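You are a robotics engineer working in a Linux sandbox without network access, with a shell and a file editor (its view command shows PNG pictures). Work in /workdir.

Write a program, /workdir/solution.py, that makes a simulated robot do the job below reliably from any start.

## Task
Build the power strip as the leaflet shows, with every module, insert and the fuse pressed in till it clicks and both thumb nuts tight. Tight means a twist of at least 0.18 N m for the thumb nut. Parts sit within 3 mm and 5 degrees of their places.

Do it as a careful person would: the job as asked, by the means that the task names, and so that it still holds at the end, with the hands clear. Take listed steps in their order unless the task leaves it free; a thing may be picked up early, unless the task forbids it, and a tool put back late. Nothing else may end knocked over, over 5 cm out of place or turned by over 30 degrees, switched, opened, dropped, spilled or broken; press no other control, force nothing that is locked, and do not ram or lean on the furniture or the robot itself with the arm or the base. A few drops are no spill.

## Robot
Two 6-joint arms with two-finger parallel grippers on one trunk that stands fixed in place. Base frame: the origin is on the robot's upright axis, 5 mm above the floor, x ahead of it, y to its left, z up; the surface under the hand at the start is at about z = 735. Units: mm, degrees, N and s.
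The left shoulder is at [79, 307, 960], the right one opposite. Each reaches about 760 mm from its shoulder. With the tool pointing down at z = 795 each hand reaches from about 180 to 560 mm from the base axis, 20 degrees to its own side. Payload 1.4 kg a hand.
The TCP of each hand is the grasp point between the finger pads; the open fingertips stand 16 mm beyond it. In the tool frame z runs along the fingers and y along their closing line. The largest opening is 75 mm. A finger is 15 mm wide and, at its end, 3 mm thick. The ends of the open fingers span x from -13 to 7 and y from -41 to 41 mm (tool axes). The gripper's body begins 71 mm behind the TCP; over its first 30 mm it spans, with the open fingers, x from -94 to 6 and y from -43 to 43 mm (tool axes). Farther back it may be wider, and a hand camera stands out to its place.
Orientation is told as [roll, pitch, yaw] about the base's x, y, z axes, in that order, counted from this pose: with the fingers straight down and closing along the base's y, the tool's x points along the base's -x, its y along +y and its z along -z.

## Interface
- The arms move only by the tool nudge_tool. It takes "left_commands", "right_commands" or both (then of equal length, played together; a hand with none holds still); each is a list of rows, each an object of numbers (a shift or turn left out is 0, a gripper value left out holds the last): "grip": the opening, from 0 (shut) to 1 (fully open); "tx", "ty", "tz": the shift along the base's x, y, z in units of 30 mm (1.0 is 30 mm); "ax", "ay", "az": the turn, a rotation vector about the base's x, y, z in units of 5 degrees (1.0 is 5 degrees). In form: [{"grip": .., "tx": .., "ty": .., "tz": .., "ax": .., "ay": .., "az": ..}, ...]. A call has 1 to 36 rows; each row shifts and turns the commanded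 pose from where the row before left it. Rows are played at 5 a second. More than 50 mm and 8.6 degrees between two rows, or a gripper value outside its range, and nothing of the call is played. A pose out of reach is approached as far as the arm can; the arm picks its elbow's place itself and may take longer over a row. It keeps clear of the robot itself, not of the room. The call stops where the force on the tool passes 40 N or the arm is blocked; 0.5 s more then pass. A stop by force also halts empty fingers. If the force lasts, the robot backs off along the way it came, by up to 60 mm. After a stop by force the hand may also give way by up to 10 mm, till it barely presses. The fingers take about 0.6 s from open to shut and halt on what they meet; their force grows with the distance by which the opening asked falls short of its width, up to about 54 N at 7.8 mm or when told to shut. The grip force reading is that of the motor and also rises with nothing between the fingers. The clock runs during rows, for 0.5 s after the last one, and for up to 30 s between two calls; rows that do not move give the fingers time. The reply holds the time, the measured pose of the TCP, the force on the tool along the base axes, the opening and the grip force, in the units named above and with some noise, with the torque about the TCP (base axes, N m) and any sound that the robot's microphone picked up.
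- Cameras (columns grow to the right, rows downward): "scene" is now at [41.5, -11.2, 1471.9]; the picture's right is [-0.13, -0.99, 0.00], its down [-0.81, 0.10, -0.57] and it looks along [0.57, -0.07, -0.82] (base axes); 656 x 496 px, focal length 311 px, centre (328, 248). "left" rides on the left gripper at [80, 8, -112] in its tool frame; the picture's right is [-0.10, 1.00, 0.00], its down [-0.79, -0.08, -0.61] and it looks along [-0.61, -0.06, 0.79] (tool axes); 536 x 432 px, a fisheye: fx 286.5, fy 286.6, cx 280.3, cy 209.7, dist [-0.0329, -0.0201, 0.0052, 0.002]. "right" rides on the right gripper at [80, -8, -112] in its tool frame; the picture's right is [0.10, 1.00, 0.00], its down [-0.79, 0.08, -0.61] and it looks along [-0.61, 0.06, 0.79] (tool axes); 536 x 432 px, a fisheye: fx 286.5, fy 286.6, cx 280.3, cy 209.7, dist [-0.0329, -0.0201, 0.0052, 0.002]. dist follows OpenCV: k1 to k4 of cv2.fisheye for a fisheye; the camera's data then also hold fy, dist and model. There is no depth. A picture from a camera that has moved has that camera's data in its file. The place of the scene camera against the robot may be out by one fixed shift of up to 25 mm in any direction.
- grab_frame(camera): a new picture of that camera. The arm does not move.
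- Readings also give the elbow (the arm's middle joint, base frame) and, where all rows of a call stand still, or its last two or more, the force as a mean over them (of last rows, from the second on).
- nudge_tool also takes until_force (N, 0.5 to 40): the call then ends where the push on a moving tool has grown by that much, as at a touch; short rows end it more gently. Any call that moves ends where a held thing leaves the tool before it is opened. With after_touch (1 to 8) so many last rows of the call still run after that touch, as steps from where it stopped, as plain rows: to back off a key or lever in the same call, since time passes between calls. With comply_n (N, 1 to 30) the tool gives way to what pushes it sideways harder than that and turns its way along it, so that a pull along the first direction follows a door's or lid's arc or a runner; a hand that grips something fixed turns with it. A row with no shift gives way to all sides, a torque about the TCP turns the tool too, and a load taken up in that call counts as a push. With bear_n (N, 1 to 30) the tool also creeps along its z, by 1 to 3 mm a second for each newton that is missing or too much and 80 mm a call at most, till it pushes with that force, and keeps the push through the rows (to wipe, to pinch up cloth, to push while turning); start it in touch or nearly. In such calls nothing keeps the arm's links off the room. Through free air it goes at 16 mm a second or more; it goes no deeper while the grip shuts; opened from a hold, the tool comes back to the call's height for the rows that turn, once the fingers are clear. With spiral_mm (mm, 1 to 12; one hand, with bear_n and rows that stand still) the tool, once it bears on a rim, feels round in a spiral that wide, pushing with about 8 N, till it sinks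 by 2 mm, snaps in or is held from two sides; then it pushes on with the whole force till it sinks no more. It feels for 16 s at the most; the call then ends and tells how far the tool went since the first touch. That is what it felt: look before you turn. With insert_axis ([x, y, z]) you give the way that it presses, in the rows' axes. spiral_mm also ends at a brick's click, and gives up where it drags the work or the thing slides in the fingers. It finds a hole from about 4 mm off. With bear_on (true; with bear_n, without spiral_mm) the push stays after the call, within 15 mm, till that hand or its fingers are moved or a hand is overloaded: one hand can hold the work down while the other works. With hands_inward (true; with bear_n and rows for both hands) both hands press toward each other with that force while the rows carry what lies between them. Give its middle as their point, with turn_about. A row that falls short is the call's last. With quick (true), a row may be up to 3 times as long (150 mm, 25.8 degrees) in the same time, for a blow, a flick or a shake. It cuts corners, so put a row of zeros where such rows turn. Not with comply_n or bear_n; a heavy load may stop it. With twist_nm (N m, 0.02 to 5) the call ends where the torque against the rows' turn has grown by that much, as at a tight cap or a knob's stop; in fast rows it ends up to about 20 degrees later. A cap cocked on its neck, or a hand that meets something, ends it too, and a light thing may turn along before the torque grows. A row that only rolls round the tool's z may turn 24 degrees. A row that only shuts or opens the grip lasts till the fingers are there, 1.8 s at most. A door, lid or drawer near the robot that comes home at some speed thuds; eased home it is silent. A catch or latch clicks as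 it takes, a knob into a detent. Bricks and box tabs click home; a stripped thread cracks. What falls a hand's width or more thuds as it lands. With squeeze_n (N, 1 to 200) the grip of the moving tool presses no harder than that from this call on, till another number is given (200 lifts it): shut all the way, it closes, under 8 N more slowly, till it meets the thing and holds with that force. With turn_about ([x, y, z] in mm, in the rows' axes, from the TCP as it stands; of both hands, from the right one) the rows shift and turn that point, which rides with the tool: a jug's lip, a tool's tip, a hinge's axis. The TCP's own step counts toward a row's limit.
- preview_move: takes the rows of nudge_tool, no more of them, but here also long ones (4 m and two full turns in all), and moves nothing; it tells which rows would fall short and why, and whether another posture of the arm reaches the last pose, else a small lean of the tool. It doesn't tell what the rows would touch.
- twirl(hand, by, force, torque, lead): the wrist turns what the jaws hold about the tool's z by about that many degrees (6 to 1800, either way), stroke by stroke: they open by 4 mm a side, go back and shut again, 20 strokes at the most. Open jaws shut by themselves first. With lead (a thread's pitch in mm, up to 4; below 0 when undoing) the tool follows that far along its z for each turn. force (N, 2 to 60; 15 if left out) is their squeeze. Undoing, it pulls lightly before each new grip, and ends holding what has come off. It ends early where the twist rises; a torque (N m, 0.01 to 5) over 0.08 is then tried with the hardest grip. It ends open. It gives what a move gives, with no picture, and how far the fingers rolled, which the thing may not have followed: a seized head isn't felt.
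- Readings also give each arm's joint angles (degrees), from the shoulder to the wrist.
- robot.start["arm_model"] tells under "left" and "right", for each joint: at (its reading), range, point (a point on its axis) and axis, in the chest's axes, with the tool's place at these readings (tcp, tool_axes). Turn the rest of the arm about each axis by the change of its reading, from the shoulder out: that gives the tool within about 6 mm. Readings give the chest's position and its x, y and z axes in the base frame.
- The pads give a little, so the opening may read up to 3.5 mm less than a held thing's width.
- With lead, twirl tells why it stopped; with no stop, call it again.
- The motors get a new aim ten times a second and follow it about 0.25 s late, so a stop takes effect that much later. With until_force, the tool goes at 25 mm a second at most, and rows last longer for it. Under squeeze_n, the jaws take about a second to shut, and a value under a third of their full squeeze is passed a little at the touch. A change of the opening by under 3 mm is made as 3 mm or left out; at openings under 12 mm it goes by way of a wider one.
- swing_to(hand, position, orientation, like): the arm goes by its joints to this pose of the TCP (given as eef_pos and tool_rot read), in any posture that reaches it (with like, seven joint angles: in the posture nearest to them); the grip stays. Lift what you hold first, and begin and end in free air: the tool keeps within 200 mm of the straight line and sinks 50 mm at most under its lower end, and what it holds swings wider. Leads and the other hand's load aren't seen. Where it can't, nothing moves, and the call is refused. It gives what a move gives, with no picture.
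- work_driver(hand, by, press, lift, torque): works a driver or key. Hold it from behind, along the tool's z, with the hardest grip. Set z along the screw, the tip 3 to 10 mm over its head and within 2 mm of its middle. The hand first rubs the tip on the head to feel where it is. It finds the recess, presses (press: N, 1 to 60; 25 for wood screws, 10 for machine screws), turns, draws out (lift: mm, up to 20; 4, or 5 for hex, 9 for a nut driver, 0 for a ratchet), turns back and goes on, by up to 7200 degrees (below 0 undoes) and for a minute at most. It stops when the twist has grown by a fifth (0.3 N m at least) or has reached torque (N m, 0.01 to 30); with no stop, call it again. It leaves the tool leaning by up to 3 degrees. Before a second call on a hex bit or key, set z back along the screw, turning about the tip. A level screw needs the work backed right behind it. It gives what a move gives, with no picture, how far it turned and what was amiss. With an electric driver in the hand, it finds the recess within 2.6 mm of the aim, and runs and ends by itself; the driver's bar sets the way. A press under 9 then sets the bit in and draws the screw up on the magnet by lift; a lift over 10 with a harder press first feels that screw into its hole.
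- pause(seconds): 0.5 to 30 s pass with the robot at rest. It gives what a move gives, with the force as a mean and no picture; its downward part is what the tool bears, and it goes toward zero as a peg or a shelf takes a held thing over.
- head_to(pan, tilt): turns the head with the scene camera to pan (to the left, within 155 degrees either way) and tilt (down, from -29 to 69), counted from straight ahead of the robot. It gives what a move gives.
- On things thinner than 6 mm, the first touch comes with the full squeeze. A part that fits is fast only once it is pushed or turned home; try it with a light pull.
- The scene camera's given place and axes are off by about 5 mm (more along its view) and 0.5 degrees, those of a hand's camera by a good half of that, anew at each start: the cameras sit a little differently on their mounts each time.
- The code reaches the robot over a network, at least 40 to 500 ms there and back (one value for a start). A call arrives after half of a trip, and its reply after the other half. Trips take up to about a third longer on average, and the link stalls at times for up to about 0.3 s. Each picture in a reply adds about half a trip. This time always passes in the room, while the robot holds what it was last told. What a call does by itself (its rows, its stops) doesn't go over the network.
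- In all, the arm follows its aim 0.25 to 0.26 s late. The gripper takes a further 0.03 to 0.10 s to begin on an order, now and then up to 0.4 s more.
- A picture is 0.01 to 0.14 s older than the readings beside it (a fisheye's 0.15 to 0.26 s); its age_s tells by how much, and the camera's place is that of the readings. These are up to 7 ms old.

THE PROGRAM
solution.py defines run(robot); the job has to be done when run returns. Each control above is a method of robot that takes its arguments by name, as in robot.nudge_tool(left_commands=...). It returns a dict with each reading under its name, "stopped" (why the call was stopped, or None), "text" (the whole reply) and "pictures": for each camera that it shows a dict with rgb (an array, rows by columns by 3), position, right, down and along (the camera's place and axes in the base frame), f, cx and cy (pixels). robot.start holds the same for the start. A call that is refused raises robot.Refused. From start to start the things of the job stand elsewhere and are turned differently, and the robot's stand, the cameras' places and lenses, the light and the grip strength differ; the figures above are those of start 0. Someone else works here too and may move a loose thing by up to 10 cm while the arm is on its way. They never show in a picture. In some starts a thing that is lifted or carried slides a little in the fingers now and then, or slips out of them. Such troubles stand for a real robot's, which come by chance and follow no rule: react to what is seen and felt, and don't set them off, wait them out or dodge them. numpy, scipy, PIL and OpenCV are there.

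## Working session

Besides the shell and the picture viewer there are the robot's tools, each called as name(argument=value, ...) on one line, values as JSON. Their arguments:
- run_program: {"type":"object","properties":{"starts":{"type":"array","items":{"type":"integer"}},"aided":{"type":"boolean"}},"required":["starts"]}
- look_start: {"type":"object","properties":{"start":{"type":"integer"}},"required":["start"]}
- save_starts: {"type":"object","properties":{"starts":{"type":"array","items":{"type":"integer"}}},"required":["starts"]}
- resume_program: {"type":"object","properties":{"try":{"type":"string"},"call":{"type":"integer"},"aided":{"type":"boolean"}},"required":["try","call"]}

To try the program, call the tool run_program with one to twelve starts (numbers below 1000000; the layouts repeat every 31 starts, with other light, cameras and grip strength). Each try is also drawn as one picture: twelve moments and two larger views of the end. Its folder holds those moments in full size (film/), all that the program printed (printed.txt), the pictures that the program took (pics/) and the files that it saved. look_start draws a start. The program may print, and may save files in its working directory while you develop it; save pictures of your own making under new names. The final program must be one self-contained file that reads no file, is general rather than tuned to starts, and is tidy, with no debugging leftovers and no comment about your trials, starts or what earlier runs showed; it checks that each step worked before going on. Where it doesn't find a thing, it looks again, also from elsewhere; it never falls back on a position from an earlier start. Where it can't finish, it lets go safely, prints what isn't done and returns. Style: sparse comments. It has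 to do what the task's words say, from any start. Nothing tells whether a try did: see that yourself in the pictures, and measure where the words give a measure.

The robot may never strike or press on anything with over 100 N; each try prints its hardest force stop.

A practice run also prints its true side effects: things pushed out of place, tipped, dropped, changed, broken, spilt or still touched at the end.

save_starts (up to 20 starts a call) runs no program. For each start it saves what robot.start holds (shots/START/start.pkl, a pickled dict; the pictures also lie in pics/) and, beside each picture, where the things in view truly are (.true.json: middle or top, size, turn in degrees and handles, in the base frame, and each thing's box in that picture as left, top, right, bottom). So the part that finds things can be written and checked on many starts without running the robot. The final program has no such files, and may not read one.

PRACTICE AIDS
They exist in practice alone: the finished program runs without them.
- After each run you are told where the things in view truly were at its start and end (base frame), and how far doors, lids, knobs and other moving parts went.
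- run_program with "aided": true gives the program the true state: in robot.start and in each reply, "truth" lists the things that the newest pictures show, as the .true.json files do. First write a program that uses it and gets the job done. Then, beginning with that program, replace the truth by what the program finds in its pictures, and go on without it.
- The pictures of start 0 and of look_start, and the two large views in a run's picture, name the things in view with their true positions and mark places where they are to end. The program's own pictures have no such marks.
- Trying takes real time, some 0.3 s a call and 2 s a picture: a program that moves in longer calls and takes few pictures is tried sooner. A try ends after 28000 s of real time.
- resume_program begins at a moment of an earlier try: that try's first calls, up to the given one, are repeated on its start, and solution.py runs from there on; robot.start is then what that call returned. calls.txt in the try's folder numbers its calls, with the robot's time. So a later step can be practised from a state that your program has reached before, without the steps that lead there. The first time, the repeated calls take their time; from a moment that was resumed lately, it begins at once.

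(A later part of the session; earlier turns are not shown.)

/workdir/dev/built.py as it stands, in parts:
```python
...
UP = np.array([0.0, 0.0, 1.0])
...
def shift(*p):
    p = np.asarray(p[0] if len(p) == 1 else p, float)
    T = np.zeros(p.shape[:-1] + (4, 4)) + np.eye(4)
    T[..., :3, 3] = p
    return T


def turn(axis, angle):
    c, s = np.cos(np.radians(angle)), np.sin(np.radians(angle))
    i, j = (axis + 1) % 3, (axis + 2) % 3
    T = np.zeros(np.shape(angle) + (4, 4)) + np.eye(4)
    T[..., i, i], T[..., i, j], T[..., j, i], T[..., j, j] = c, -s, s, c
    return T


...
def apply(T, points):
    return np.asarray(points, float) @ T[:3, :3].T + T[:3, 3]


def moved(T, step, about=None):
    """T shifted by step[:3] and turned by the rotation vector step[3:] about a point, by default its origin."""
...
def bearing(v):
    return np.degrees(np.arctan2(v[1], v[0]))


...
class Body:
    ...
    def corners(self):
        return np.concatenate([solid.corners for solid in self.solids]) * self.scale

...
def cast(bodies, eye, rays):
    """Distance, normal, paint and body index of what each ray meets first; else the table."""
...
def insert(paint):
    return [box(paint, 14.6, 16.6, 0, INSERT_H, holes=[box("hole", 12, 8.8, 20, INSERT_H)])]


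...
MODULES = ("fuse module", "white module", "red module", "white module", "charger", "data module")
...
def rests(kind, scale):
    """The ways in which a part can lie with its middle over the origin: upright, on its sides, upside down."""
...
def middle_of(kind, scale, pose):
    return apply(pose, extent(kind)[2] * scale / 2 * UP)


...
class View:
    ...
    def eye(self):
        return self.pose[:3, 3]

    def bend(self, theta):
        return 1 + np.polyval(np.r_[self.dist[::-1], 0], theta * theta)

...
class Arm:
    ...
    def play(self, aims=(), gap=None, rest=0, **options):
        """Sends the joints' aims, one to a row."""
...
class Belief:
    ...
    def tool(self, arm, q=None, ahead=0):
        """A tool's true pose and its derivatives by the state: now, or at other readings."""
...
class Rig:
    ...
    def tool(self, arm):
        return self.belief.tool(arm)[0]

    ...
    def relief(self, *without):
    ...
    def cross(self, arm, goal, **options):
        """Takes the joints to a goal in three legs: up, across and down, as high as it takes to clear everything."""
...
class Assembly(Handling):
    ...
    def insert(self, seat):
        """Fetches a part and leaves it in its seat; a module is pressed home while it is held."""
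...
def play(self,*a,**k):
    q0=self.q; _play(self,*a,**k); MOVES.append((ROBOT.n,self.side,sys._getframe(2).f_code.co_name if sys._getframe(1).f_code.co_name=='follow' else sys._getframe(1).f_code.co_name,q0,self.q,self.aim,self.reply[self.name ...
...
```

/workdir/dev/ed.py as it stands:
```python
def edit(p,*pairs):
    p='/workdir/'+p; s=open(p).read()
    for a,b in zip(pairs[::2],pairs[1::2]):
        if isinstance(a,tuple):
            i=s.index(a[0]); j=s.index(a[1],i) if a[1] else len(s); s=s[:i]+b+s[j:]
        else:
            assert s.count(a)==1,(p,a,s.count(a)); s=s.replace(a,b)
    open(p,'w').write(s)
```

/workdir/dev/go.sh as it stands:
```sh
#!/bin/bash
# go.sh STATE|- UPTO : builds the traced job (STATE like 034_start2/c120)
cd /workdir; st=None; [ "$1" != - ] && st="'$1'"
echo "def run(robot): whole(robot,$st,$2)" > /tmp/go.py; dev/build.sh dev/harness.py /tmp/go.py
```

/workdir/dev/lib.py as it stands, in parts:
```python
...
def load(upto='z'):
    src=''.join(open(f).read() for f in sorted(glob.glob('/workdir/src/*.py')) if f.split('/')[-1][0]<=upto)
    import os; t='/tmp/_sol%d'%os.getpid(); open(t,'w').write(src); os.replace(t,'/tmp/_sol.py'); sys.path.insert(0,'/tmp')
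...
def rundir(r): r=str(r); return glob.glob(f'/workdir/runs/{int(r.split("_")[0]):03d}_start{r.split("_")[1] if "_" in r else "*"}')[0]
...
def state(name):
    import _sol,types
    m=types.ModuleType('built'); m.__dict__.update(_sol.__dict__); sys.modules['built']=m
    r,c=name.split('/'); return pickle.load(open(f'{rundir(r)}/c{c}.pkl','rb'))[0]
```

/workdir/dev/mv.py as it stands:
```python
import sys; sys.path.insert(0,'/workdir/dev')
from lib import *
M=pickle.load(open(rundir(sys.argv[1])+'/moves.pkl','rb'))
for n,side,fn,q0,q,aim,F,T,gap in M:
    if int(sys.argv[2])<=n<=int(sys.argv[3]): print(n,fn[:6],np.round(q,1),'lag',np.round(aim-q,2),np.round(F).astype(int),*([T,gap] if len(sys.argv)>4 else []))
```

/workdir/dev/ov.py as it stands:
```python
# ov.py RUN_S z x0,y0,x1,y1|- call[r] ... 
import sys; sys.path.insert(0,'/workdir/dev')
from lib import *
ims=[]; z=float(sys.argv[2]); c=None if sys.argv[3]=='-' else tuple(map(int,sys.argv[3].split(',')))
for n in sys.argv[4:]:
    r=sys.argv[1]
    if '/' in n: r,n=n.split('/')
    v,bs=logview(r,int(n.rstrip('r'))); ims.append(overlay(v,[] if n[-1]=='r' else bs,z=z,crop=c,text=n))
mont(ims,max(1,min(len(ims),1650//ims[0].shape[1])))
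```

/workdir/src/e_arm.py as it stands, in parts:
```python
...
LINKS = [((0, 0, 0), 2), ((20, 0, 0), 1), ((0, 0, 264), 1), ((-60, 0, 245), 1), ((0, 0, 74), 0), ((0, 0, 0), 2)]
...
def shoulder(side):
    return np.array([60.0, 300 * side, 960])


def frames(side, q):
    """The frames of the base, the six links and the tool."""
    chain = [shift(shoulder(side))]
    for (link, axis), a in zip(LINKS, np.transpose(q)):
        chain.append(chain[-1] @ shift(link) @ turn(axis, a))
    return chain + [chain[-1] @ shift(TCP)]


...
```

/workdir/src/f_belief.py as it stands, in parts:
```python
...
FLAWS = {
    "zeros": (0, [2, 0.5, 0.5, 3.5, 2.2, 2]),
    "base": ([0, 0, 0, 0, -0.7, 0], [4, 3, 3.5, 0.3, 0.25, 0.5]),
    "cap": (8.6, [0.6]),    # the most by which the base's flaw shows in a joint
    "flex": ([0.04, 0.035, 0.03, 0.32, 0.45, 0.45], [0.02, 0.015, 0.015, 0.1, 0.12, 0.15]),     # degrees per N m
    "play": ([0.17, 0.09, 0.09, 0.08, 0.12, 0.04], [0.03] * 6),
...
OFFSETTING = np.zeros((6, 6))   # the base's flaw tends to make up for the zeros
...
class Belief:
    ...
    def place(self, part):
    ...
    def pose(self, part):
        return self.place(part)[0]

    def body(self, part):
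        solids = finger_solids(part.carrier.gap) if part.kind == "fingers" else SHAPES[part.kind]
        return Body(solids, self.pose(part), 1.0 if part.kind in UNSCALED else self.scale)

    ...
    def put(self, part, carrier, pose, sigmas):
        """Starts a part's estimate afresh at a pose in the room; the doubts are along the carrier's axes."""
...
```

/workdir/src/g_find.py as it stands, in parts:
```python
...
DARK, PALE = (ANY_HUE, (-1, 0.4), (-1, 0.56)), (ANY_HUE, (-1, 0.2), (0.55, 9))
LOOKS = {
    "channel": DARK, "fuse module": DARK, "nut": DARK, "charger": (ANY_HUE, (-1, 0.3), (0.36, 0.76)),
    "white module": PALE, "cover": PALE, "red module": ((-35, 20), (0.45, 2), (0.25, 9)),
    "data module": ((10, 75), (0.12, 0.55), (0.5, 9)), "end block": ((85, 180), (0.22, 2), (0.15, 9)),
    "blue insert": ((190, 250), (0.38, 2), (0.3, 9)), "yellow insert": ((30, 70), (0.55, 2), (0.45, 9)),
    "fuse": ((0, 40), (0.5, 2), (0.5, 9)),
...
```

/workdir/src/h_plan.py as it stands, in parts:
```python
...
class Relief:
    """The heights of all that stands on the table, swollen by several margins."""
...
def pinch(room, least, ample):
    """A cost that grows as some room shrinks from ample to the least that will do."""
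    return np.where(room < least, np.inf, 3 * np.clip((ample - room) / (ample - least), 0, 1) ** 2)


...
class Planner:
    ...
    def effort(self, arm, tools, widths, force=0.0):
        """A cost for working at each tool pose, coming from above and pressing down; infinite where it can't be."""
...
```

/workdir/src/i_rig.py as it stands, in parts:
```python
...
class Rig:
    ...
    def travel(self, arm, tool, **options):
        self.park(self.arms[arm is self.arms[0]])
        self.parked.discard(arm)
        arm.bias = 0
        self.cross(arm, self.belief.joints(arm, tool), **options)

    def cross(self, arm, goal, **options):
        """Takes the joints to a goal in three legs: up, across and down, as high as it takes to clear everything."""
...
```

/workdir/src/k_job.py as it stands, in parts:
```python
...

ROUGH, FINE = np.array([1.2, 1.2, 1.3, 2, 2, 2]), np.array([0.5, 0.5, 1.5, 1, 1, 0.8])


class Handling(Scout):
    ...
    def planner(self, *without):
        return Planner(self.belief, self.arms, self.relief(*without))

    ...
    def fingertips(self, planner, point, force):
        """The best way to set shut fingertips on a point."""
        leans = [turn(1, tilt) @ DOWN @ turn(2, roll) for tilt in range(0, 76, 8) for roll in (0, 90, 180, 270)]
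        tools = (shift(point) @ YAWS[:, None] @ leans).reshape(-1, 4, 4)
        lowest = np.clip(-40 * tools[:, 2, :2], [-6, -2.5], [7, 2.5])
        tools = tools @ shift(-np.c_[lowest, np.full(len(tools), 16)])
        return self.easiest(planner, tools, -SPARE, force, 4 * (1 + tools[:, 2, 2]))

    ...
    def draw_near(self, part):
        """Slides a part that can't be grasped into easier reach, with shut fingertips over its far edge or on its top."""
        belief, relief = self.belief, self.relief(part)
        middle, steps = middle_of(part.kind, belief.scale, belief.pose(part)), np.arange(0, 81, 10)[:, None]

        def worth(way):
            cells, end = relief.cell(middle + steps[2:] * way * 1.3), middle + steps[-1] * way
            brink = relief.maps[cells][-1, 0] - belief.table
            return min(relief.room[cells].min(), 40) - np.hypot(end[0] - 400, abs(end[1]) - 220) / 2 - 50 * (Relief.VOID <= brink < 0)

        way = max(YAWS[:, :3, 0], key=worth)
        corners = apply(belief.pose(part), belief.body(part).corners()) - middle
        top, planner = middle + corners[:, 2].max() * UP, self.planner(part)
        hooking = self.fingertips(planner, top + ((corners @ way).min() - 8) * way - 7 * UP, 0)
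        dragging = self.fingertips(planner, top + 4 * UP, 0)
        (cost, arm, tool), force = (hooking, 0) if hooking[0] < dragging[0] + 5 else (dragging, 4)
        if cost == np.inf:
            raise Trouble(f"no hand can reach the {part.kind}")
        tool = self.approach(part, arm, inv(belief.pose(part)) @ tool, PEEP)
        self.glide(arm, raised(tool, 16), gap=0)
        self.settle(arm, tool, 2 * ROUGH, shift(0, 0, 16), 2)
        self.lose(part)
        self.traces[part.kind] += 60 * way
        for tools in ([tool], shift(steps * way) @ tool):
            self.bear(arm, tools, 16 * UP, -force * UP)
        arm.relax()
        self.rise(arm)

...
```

```bash
cd /workdir && python3 dev/lg.py 056_26 | cut -c1-420; python3 dev/mv.py 56_26 392 440
```

```text
 393 fingertips (0) 5.2 left -48 393 fingertips (0) 1.3 left -24 !call 394 nudge_tool {'left hand out of reach, approached as far as the arm can': "row 11 (row 11: the arm would meet the robot's body; short by 6 mm and 1 degrees)"}
TROUBLE 395 the left arm stopped short: ["row 11 (row 11: the arm would meet the robot's body; short by 6 mm and 1 degrees)"] 395 recover 402 fingertips (0) inf left 0 402 fingertips (0) 2 left -32 s1[-1.5 .2 -.2]
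TROUBLE 409 the left arm stopped short: stopped in row 5 (left hand): the force on the tool passed its limit at 40 N 409 recover 416 seek blue insert @420 blu .66 42 420 fingertips (0) inf left 0 420 fingertips (0) 2.9 left -48 !call 421 nudge_tool {'left hand out of reach, approached as far as the arm can': "row 8 (row 8: the arm would meet the robot's body; short by 8 mm and 2 degrees)"}
TROUBLE 422 the left arm stopped short: ["row 8 (row 8: the arm would meet the robot's body; short by 8 mm and 2 degrees)"] 422 recover 429 fingertips (0) inf left 0 429 fingertips (0) 4.1 left 48 @431 cha .67 92 s1[-1.3 .5 -.1] 437 seek blue insert
441 take blue insert right at [209 268 743] w 29.4 lean -24 -> -24 [313 14.2 743] stage 30.1 s1[.2 -.6 -.4] gap 28.6 [1 -2.1 -.2] s1[-1.6 -.4 -2]
458 take blue insert right at [309 13.8 743] w 14.8 lean 54 -> -36 [340 10 734] stage 15.4 s3[1.2 -.5 -.4] gap 13.9 [-.6 0 -.2] s1[-1 -.2 -.9]
475 take blue insert left at [337 11.4 734] w 16.8 lean 0 -> 0 [416 181 767] final 5.7 s1[-.3 .5 -.1] gap 16 [-.5 -1.7 -.1] s2[-1.7 -.4 -.3] @489 blu .62 41 BAD 491L[1.2 -.3 3.2] 495 gauge (0) 2.4 495 admit (1) 0 495 fingertips (0) .1 left 0 501L[-1.8 -1.5 3] F7[-2.8 -1.3 2.8] F10[-2.5 -1.4 3] *snap* F13[-2.2 -2.1 1.9] 505 admit (0) 0
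== 506 blue insert 288s @508 cha .73 149 @508 yel .72 51 [-1.7 1.6 2.1]
508 take yellow insert left at [189 656 742] w 16.8 lean 24 -> 24 [317 12.7 742] stage 22.7 @510 cha .74 229 s2[-.2 -.6 -.2] gap 16.3 [-.3 .3 .1] s1[-2.3 1.6 -.4]
524 take yellow insert right at [317 14.7 742] w 16.8 lean 54 -> -36 [340 10 735] stage 15.2 @529 cha .80 284 [-2.7 .2 .8] s2[-.4 -.2 .3] gap 16 [1.2 -.3 0] s1[0 1 -1.6]
543 take yellow insert left at [340 10.5 735] w 16.8 lean 0 -> -.1 [422 158 767] final 5.5 s2[-1.1 0 -.6] gap 16 [-1.3 -2.7 -.1] @554 yel .74 48 [0 .5 .1] s2[.1 -.1 -.7] @558 yel .69 45 [0 -.8 .4] 559L[-1.5 1 15.3] F5[-1.8 .9 15.7] 563L[1.5 -.2 13.7] F5[1.4 0 3.8] 568 gauge (0) 0 568 admit (1) 0 568 fingertips (0) .3 left 8 574L[-1 .5 2.9] F7[-.9 .1 3.2] F10[.8 -.8 3.4] *snap* F13[-1.1 .9 1.8] 578 admit (0) 0
== 579 yellow insert 453s
== 579 end 453s 579 recover END 586 460s undone []
392 cross [-22.7  13.9 133.1  51.4   9.2  56.5] lag [-0.72 -0.91  0.49 -0.19  0.62  0.18] [ 2  1 -1]
396 relax [-26.3  31.9 120.3  74.6   5.4  85.1] lag [ 0.02 -0.02 -0.    0.02  0.06 -0.06] [0 0 0]
397 recove [-26.3  31.9 120.3  74.6   5.4  85.1] lag [ 0.07 -0.02 -0.    0.02  0.03 -0.02] [1 0 0]
398 glide [-26.1  25.  118.4  83.5   5.2  85.1] lag [-0.03 -0.66 -0.8   1.06 -0.18  0.26] [ 0  0 -1]
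399 cross [42.8  7.6 96.  76.   0.   2.9] lag [ 0.34 -0.86  0.4  -0.46 -0.4  -0.31] [ 0 -2 -1]
403 cross [-22.7  21.9 130.5  60.3   8.8  73. ] lag [-0.31  0.34  0.53 -0.7   0.4   0.57] [0 0 2]
405 glide [-22.8  27.6 131.8  53.4   8.8  73.2] lag [-0.25  0.26  0.36 -0.57  0.45  0.31] [0 0 1]
406 settle [-23.1  30.6 132.5  49.4   9.   72.8] lag [-0.17  0.63 -0.03 -0.32  0.36 -0.02] [0 0 0]
407 bear [-23.1  31.1 132.4  48.3   9.   73.2] lag [ 0.18  0.54 -0.38 -2.88  0.48  0.93] [ 0 -1  4]
410 relax [-23.   31.3 132.1  49.8   9.2  72.9] lag [ 0.13  0.06 -0.06  0.1   0.01  0.04] [0 0 0]
411 recove [-23.   31.4 132.   49.9   9.2  73. ] lag [ 0.11 -0.03  0.02  0.01 -0.    0.01] [ 0  0 -1]
412 glide [-23.1  22.8 130.5  60.3   9.1  73. ] lag [ 0.21 -1.03 -0.2   0.49 -0.22  0.3 ] [-1  0 -2]
413 cross [42.9  7.1 97.1 75.8  0.1  3.1] lag [ 0.28 -0.4  -0.74  0.49 -0.48 -0.47] [2 0 0]
417 cross [-21.9  30.  100.5  72.   -0.4  -3.6] lag [-0.03  0.67  0.35 -0.76 -0.6  -0.26] [0 0 1]
419 cross [-15.5  12.1 135.3  49.5  11.1  49.1] lag [ 0.64 -0.33 -0.01 -0.13  0.52  0.71] [1 0 0]
423 relax [-18.2  34.9 119.2  72.9  10.6  79.9] lag [-0.02  0.   -0.01  0.    0.01 -0.01] [0 0 0]
424 recove [-18.2  34.9 119.2  72.9  10.6  79.9] lag [-0.02  0.   -0.01  0.    0.01 -0.01] [1 0 0]
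425 glide [-18.   28.1 117.   82.4  10.5  79.9] lag [ 0.   -1.06  0.04  0.21 -0.24  0.29] [ 0 -1  1]
426 cross [42.7  7.5 96.3 76.2 -0.   3.1] lag [ 0.43 -0.73  0.04 -0.64 -0.38 -0.52] [2 1 0]
430 cross [-22.8  36.8 119.4  71.8 -19.5 -71.7] lag [ 0.04  0.64  0.37 -0.68 -0.65 -0.35] [0 0 1]
432 glide [-22.8  42.6 119.4  66.3 -19.6 -71.8] lag [ 0.35  0.18 -0.22 -0.5  -0.6  -0.22] [0 0 1]
433 settle [-22.9  45.5 119.1  63.7 -19.7 -71.8] lag [-0.23  0.44 -0.34 -0.67  0.37 -0.36] [-1  0  1]
434 bear [-22.8  45.5 119.1  62.8 -19.6 -72.2] lag [ 0.1   0.71 -0.51 -4.61  0.66 -0.79] [-2  1  3]
435 bear [-30.7  54.   99.2  72.  -14.7 -78.2] lag [-0.33  1.04 -0.85 -0.81  0.53 -0.56] [-1  1  1]
436 relax [-30.6  53.9  99.3  72.  -14.8 -78.2] lag [-0.1   0.08 -0.05 -0.    0.14 -0.01] [ 1 -1  0]
437 glide [-30.3  47.   99.8  78.8 -14.9 -78.1] lag [ 0.07 -0.89 -0.24  0.32 -0.24  0.21] [ 0 -1 -1]
438 cross [-22.4  27.6 104.4  70.   -0.5  -4.5] lag [-0.02 -0.76  0.38 -0.29  0.59  0.41] [ 2 -1  0]
440 cross [-19.4   9.8 135.9  53.1  12.7  77.4] lag [ 0.45 -0.58 -0.    0.06  0.36  0.66] [ 1 -1  0]
```

```bash
cd /workdir && export OMP_NUM_THREADS=1 && python3 dev/ov.py 56_26 1 - 404 418 420 431 439 441; python3 - <<'E'
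import sys; sys.path.insert(0,'/workdir/dev')
from lib import *
job=state('56_26/506'); B=job.belief
M=pickle.load(open(rundir('56_26')+'/moves.pkl','rb'))
for n,side,fn,q0,q,aim,F,T,gap in M:
    if n in (406,407,410,433,434,435):
        a=job.arms[0]; a.q,a.aim=q,aim; T=job.tool(a); print(n,fn,apply(T,[0,0,16]),T[:3,2],T[:3,1])
for n in (393,404,418,420,431,439,441):
    D=pickle.load(open(f'runs/056_start26/v/{n}.pkl','rb'))
    for m in D['ms']:
        if m[0]=='blue insert': print(n,middle_of(m[0],m[2],m[1]),round(bearing(m[1][:3,2])),m[1][2,:3])
E
```

```text
406 settle [186.77 259.3  755.33] [-0.53  0.   -0.85] [ 0.85  0.01 -0.53]
407 bear [188.99 257.73 752.15] [-0.52 -0.   -0.85] [ 0.85 -0.01 -0.52]
410 relax [186.08 258.26 754.53] [-0.54  0.   -0.84] [ 0.84  0.   -0.54]
433 settle [186.65 269.28 755.63] [-0.53  0.53 -0.67] [-0.47  0.47  0.75]
434 bear [188.27 268.09 753.34] [-0.52  0.53 -0.67] [-0.48  0.47  0.74]
435 bear [240.17 198.52 739.78] [-0.47  0.51 -0.72] [-0.53  0.49  0.7 ]
393 [190.58 259.   742.25] 50 [-1. -0. -0.]
393 [190.46 258.96 742.22] -130 [ 1. -0. -0.]
404 [190.33 258.82 742.16] -130 [ 1. -0. -0.]
418 [188.94 267.5  742.21] 50 [-1.  0. -0.]
420 [188.96 267.55 742.19] 50 [-1.  0. -0.]
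420 [189.1  267.68 742.18] -129 [ 1. -0. -0.]
431 [189.03 267.58 742.14] -129 [ 1.  0. -0.]
439 [199.85 259.35 743.11] 45 [ 0.  1. -0.]
441 [199.8  258.46 743.08] 46 [-0.  1. -0.]
441 [199.55 258.12 743.06] -134 [ 0.  1. -0.]
```

View /tmp/a.png

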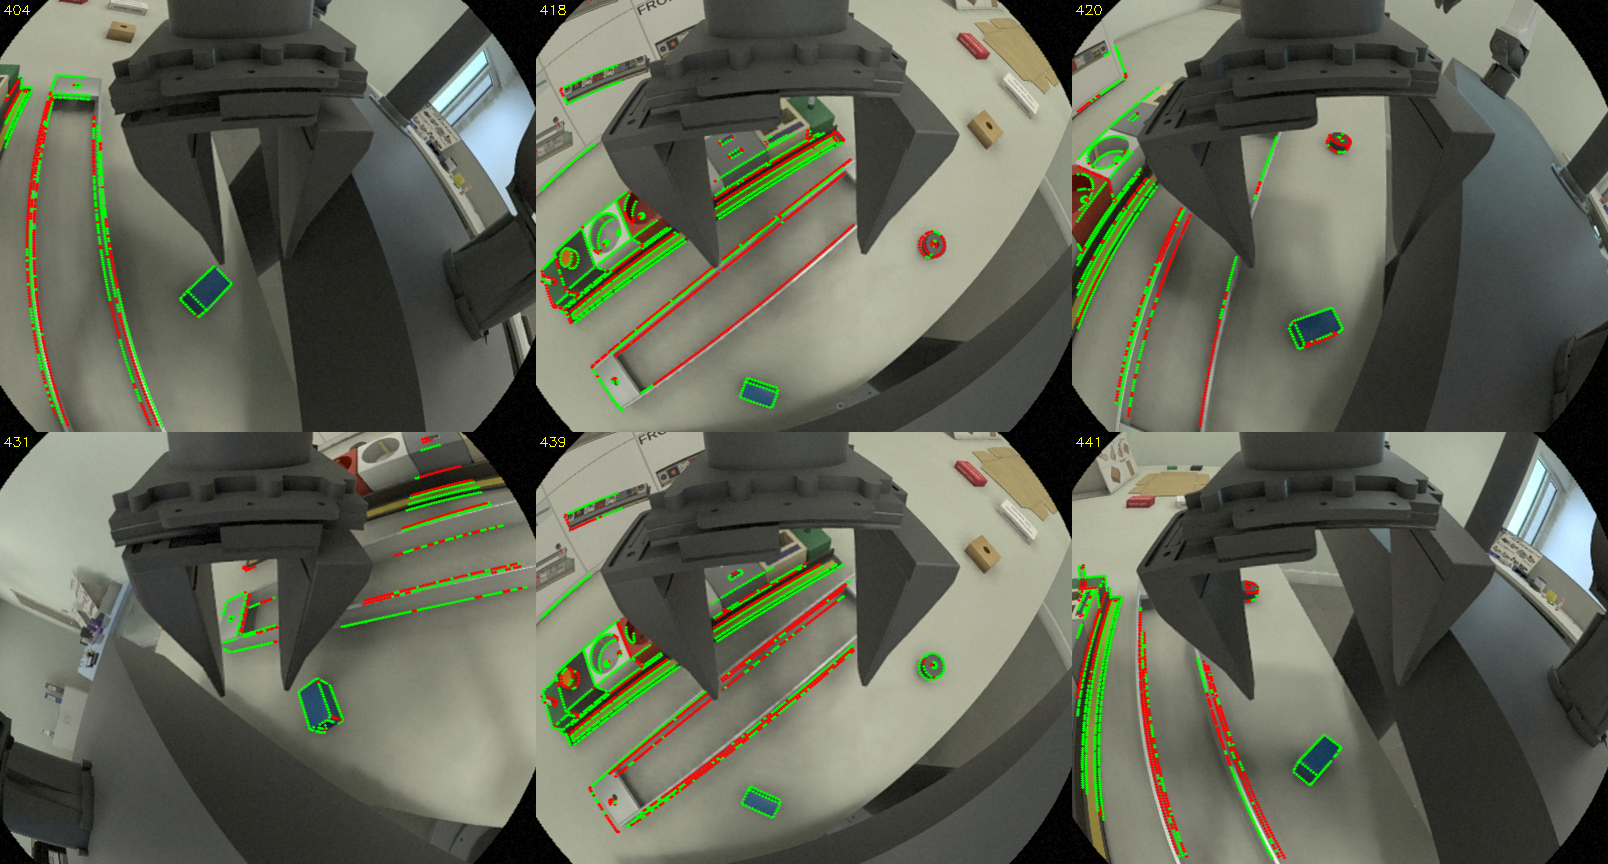

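```bash
cd /workdir && for f in runs/0{40,41,42,43,44,45,46,47,48,49,50,51,52,53}_*/log.txt; do awk -v f=$f '/fingertips/{ if (p ~ /fingertips/) print f, p, $0 } {p=$0}' $f 2>/dev/null; done | grep -v -E "053_start26|051_start131" | cut -c6-140
```

```text
042_start72/log.txt    1106 fingertips (0) inf left 0.0    1106 fingertips (0) 2.9 left -48.0
042_start72/log.txt    1119 fingertips (0) inf left 0.0    1119 fingertips (0) 3.2 left -48.0
042_start72/log.txt    1132 fingertips (0) inf left 0.0    1132 fingertips (0) 3.8 left 56.0
043_start72/log.txt    1106 fingertips (0) 4.2 left -56.0    1106 fingertips (0) 2.9 left -48.0
045_start103/log.txt    468 fingertips (0) 4.0 left -48.0    468 fingertips (0) 2.8 left -48.0
045_start96/log.txt    254 fingertips (0) 0.1 left 0.0    254 fingertips (0) 0.0 left 0.0
045_start96/log.txt    264 fingertips (0) 0.0 left 0.0    264 fingertips (0) 0.0 left 0.0
045_start96/log.txt    310 fingertips (0) 0.2 left 8.0    310 fingertips (0) 0.1 left 8.0
045_start96/log.txt    320 fingertips (0) 0.0 left 0.0    320 fingertips (0) 0.0 left 0.0
045_start96/log.txt    330 fingertips (0) 0.0 left 0.0    330 fingertips (0) 0.0 left 0.0
045_start96/log.txt    340 fingertips (0) 0.1 left 0.0    340 fingertips (0) 0.1 left 0.0
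045_start96/log.txt    350 fingertips (0) 0.1 left 0.0    350 fingertips (0) 0.0 left 0.0
045_start96/log.txt    360 fingertips (0) inf left 0.0    360 fingertips (0) 0.1 left 0.0
045_start97/log.txt    74 fingertips (0) inf left 0.0    74 fingertips (0) 4.9 right -64.0
051_start128/log.txt    87 fingertips (0) inf left 0.0    87 fingertips (0) 4.3 right -56.0
```

```bash
cd /workdir && export OMP_NUM_THREADS=1 && python3 - <<'E'
import sys; sys.path.insert(0,'dev')
from ed import edit
edit('src/k_job.py',
('''        top, planner = middle + corners''','''        (cost, arm, tool), force ='''),
'''        top, rear, planner = middle + corners[:, 2].max() * UP, (corners @ way).min() * way, self.planner(part)
        hooking = self.fingertips(planner, top + rear - 8 * way - 7 * UP, 0)
        dragging = self.fingertips(planner, top + 0.6 * rear * (part.kind not in MODULES) + 4 * UP, 0)    # small parts roll
''')
edit('src/i_rig.py',
'''        arm.bias = 0
''','''        arm.bias = 0
        if options.get("gap", OPEN) < arm.gap - 3:    # the robot keeps clear of itself by the opening that it has
            arm.play(gap=options["gap"], rest=1)
''')
E
dev/go.sh 053_start26/c391 10
```

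```text
(no output)
```

resume_program(try="053_start26", call=391)

```text
start 26: the program ran to its end; ended at 1139 s after 88 calls; force stops 0; side effects: none; picture: runs/057_start26/film.png
truly, at the start (base frame, mm): module channel middle [383.0, 286.0, 763.0], turned -75.0 degrees; end block middle [216.0, 578.0, 750.0], turned 37.0 degrees; end block middle [272.0, -33.0, 750.0], turned -99.0 degrees; strip cover middle [282.0, 248.0, 746.0], turned -70.0 degrees; fuse module middle [219.0, 125.0, 754.0], turned 119.0 degrees; mains module middle [412.0, 514.0, 754.0], turned -79.0 degrees; mains module middle [389.0, 1.0, 754.0], turned -19.0 degrees; mains module middle [509.0, 183.0, 754.0], turned 112.0 degrees; charger module middle [578.0, 621.0, 754.0], turned 124.0 degrees; data module middle [310.0, 570.0, 754.0], turned -68.0 degrees; data insert middle [186.0, 257.0, 743.0], turned 50.0 degrees; data insert middle [198.0, 656.0, 743.0], turned -166.0 degrees; fuse carrier middle [479.0, -84.0, 743.0], turned 4.0 degrees; thumb nut middle [253.0, 57.0, 743.0], turned -62.0 degrees; thumb nut middle [457.0, 327.0, 743.0], turned 163.0 degrees; fuse block middle [362.0, -123.0, 745.0], turned -75.0 degrees
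truly, at the end (base frame, mm): module channel middle [383.0, 286.0, 763.0], turned -75.0 degrees; end block middle [339.0, 444.0, 757.0], turned 105.0 degrees; end block middle [426.0, 128.0, 757.0], turned -75.0 degrees; strip cover middle [282.0, 248.0, 746.0], turned -70.0 degrees; fuse module middle [350.0, 403.0, 760.0], turned -74.0 degrees; mains module middle [363.0, 356.0, 760.0], turned 106.0 degrees; mains module middle [376.0, 309.0, 760.0], turned -75.0 degrees; mains module middle [389.0, 262.0, 760.0], turned 105.0 degrees; charger module middle [402.0, 215.0, 760.0], turned -75.0 degrees; data module middle [415.0, 169.0, 760.0], turned -75.0 degrees; data insert middle [412.0, 179.0, 776.0], turned -75.0 degrees; data insert middle [198.0, 656.0, 743.0], turned -166.0 degrees; fuse carrier middle [350.0, 403.0, 775.0], turned -41.0 degrees; thumb nut middle [253.0, 57.0, 743.0], turned -62.0 degrees; thumb nut middle [457.0, 327.0, 743.0], turned 163.0 degrees; welcome box left lid wing middle [458.0, -529.0, 737.0], turned to 0.0 degrees (shut 90.0, open 0.0)
truly, parts that move: welcome box left lid wing turns from 90 (shut) to 0 (open) degrees: 0 at the start, 0 to 0 on the way, 0 at the end
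```

```bash
cd /workdir && r=$(ls runs | tail -1); echo $r; python3 dev/lg.py ${r:0:3} | cut -c1-420
```

```text
057_start26
 393 fingertips (0) 5.2 left -48 393 fingertips (0) 2.1 left -32 @396 blu .67 51 [.3 .4 .2] s2[-.9 1.6 4.7] 403 seek blue insert @407 blu .74 51
407 take blue insert left at [249 222 742] w 16.8 lean -6 -> -6 [350 20.4 742] stage 24.1 s1[-1.1 -.2 1.2] gap 16 [-1 .5 -.2] s1[-.3 1.6 1.4]
423 take blue insert right at [349 25.1 742] w 16.8 lean 54 -> -36 [340 10 734] stage 15.1 s2[-.3 -.8 -1.3] gap 16.3 [-.3 -.5 .4] s1[2.6 2.3 0]
441 take blue insert left at [338 11.8 734] w 16.8 lean 0 -> 0 [415 181 767] final 5.6 s3[.9 .3 .3] gap 16 [.6 .2 0] @453 blu .66 45 BAD s2[-1.3 .6 .1] @457 blu .68 45 [0 .4 0] 458L[.8 -.1 9.6] 462 gauge (0) 0 462 admit (1) 0 462 fingertips (0) .1 left 0 468L[-1.2 -1.4 3] F7[-.9 -1.9 3.1] *snap* F10[-.7 -1.8 2.2] 471 admit (0) 0
== 472 blue insert 204s
== 472 end 204s 472 recover END 479 210s undone []
```

```bash
cd /workdir; awk 'length>128{print FILENAME": "$0}' src/*.py; sed -n 1,20p src/a_geom.py
```

```text
src/e_arm.py:     return np.stack([np.cross(lever, frame[..., :3, axis])[..., 2] for lever, frame, (_, axis) in zip(levers, chain, LINKS)], -1) / 102
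src/f_belief.py:         J[..., :3, :] += np.radians(np.cross(J[..., 3:, :], (shoulder(arm.side) - frames(arm.side, q)[-1][..., :3, 3])[..., None], axis=-2))
src/f_belief.py:         for name, slope in zip(FLAWS, (np.eye(6) + gain @ OFFSETTING, gain, capped * np.sign(bend[j]), np.diag(load), np.diag(slack))):
src/f_belief.py:         ray = np.r_[body.pose[:3, 3] - view.eye, 0, 0, 0] * 0.3 / np.ptp(body.bounds(), axis=0).max()    # sizes are a little off
src/g_find.py:         return np.clip(np.minimum(hsv - low, high - hsv) / [10, 0.08, 0.06] + 0.5, 0, 1).prod(-1) * (1 - self.plain * (LOOKS[kind] is PALE))
src/g_find.py:         level, span = max(12, 200 - cast(others, np.r_[place[:2], belief.table + 200], -UP[None])[0][0]), 45 if kind == "nut" else 33
src/h_plan.py:              for frame, width, cost, spots in ways for x, z, extra in spots for flip in (0, 180) for tilt in range(-180, 180, 6)]
src/h_plan.py:             cost[i] += pinch(off_trunk(skin(frames(arm.side, read)[-1], np.maximum(widths[i], PEEP - SPARE))) - arm.berth, 0, 12)
src/h_plan.py:             costs[i, k, j] = self.effort(arm, np.array(poses)[i] @ holds[j], widths[j], force) + pinch(-slopes[i, j], -0.6, -0.1) * 3
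src/h_plan.py:             ways = [rest for rest in rests(kind, scale) if lean > 135 or min(angle(rest[2, :3], up) for up in (UP, pose[2, :3])) < 45]
src/i_rig.py:         for cost, a, b in sorted(((up + down + rows(a, b), a, b) for up, a in ups for down, b in downs), key=lambda way: way[0]):
src/j_scout.py:             poses = [shift(x, y, 0) @ body.pose @ turn(2, yaw) for x in (-80, 0, 80) for y in (-80, 0, 80) for yaw in range(-30, 31, 3)]
src/j_scout.py:             seen = [any(search.view.arm and norm(search.view.eye[:2] - lead[:2]) < 100 for search in searches) for lead in leads]
src/j_scout.py:         yield from ((x, y + self.belief.pose(self.channel)[1, 3] / 2, 90) for y in range(-550, 551, 220) for x in (240, 450, 660))
src/k_job.py:         belief.put(part, arm, tool @ moved(np.eye(4), error) @ ideal, np.array([0.7, 0.3, 0.7, 0.6, 1.2, 0.6]) * (1 + move.skew / 3))
src/k_job.py:             return min(relief.room[cells].min(), 40) - np.hypot(end[0] - 400, abs(end[1]) - 220) / 2 - 50 * (Relief.VOID <= brink < 0)
src/k_job.py:     return ([Seat(kind, (bay - 2.5) * BAY, FLOOR, WALL_TOP - FLOOR, 6, (0,), 10, 0.27 * (bay > 0)) for bay, kind in enumerate(MODULES)]
src/k_job.py:         """Pecks round the goal, with more effort wider and harder, till the held part sinks to the height that counts as inside.
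src/k_job.py:         fits = [refine(view, belief.body(part).at(raised(goal, height)), stiffness(SEATED), others, (3, 2)) for height in heights]
"""Builds the modular power strip with two soft arms, guided by fitting part models to the pictures."""
import contextlib
import itertools
from dataclasses import dataclass

import cv2
import numpy as np
from scipy import ndimage
from scipy.linalg import block_diag
from scipy.spatial import ConvexHull
from scipy.spatial.transform import Rotation

# ---------------------------------------------------------------- geometry (mm, degrees, 4x4 poses)

UP = np.array([0.0, 0.0, 1.0])
norm = np.linalg.norm


def unit(v):
    v = np.asarray(v, float)
```

```bash
cd /workdir && export OMP_NUM_THREADS=1 && python3 - <<'E'
import sys; sys.path.insert(0,'dev')
from ed import edit
edit('src/e_arm.py',
'''    return np.stack([np.cross(lever, frame[..., :3, axis])[..., 2] for lever, frame, (_, axis) in zip(levers, chain, LINKS)], -1) / 102
''','''    moments = [np.cross(lever, frame[..., :3, axis])[..., 2] for lever, frame, (_, axis) in zip(levers, chain, LINKS)]
    return np.stack(moments, -1) / 102
''')
edit('src/f_belief.py',
'''        J[..., :3, :] += np.radians(np.cross(J[..., 3:, :], (shoulder(arm.side) - frames(arm.side, q)[-1][..., :3, 3])[..., None], axis=-2))
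''','''        lever = shoulder(arm.side) - frames(arm.side, q)[-1][..., :3, 3]
        J[..., :3, :] += np.radians(np.cross(J[..., 3:, :], lever[..., None], axis=-2))
''',
'''        for name, slope in zip(FLAWS, (np.eye(6) + gain @ OFFSETTING, gain, capped * np.sign(bend[j]), np.diag(load), np.diag(slack))):
''','''        effects = np.eye(6) + gain @ OFFSETTING, gain, capped * np.sign(bend[j]), np.diag(load), np.diag(slack)
        for name, slope in zip(FLAWS, effects):
''')
edit('src/g_find.py',
'''        return np.clip(np.minimum(hsv - low, high - hsv) / [10, 0.08, 0.06] + 0.5, 0, 1).prod(-1) * (1 - self.plain * (LOOKS[kind] is PALE))
''','''        within = np.clip(np.minimum(hsv - low, high - hsv) / [10, 0.08, 0.06] + 0.5, 0, 1).prod(-1)
        return within * (1 - self.plain * (LOOKS[kind] is PALE))
''',
'''        level, span = max(12, 200 - cast(others, np.r_[place[:2], belief.table + 200], -UP[None])[0][0]), 45 if kind == "nut" else 33
''','''        level = max(12, 200 - cast(others, np.r_[place[:2], belief.table + 200], -UP[None])[0][0])
        span = 45 if kind == "nut" else 33
''')
edit('src/h_plan.py',
'''            costs[i, k, j] = self.effort(arm, np.array(poses)[i] @ holds[j], widths[j], force) + pinch(-slopes[i, j], -0.6, -0.1) * 3
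        return costs
''','''            costs[i, k, j] = self.effort(arm, np.array(poses)[i] @ holds[j], widths[j], force)
        return costs + 3 * pinch(-slopes, -0.6, -0.1)[:, None].astype(np.float32)
''',
'''            ways = [rest for rest in rests(kind, scale) if lean > 135 or min(''','''            ways = [rest for rest in rests(kind, scale)
                    if lean > 135 or min(''')
edit('src/j_scout.py',
'''            poses = [shift(x, y, 0) @ body.pose @ turn(2, yaw) for x in''','''            poses = [shift(x, y, 0) @ body.pose @ turn(2, yaw)
                     for x in''',
'''        yield from ((x, y + self.belief.pose(self.channel)[1, 3] / 2, 90) for y in''','''        middle = self.belief.pose(self.channel)[1, 3] / 2
        yield from ((x, middle + y, 90) for y in''')
edit('src/k_job.py',
'''        belief.put(part, arm, tool @ moved(np.eye(4), error) @ ideal, np.array([0.7, 0.3, 0.7, 0.6, 1.2, 0.6]) * (1 + move.skew / 3))
''','''        belief.put(part, arm, tool @ moved(np.eye(4), error) @ ideal, GRIPPED * (1 + move.skew / 3))
''',
'''np.array([0.5, 0.5, 1.5, 1, 1, 0.8])
''','''np.array([0.5, 0.5, 1.5, 1, 1, 0.8])
GRIPPED = np.array([0.7, 0.3, 0.7, 0.6, 1.2, 0.6])  # how far a part may be off between the fingers
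''',
'''            brink = relief.maps[cells][-1, 0] - belief.table
            return min(relief.room[cells].min(), 40) - np.hypot(end[0] - 400, abs(end[1]) - 220) / 2 - 50 * (Relief.VOID <= brink < 0)
''','''            brink = Relief.VOID <= relief.maps[cells][-1, 0] - belief.table < 0
            return min(relief.room[cells].min(), 40) - np.hypot(end[0] - 400, abs(end[1]) - 220) / 2 - 50 * brink
''',
'''10, 0.27 * (bay > 0)) for bay, kind in enumerate(MODULES)]''','''10, 0.27 * (bay > 0))
             for bay, kind in enumerate(MODULES)]''')
E
grep -n "effects" src/f_belief.py; dev/build.sh; cp solution.py dev/sol_v1.py
```

```text
75:        effects = np.eye(6) + gain @ OFFSETTING, gain, capped * np.sign(bend[j]), np.diag(load), np.diag(slack)
76:        for name, slope in zip(FLAWS, effects):
2255 solution.py
```

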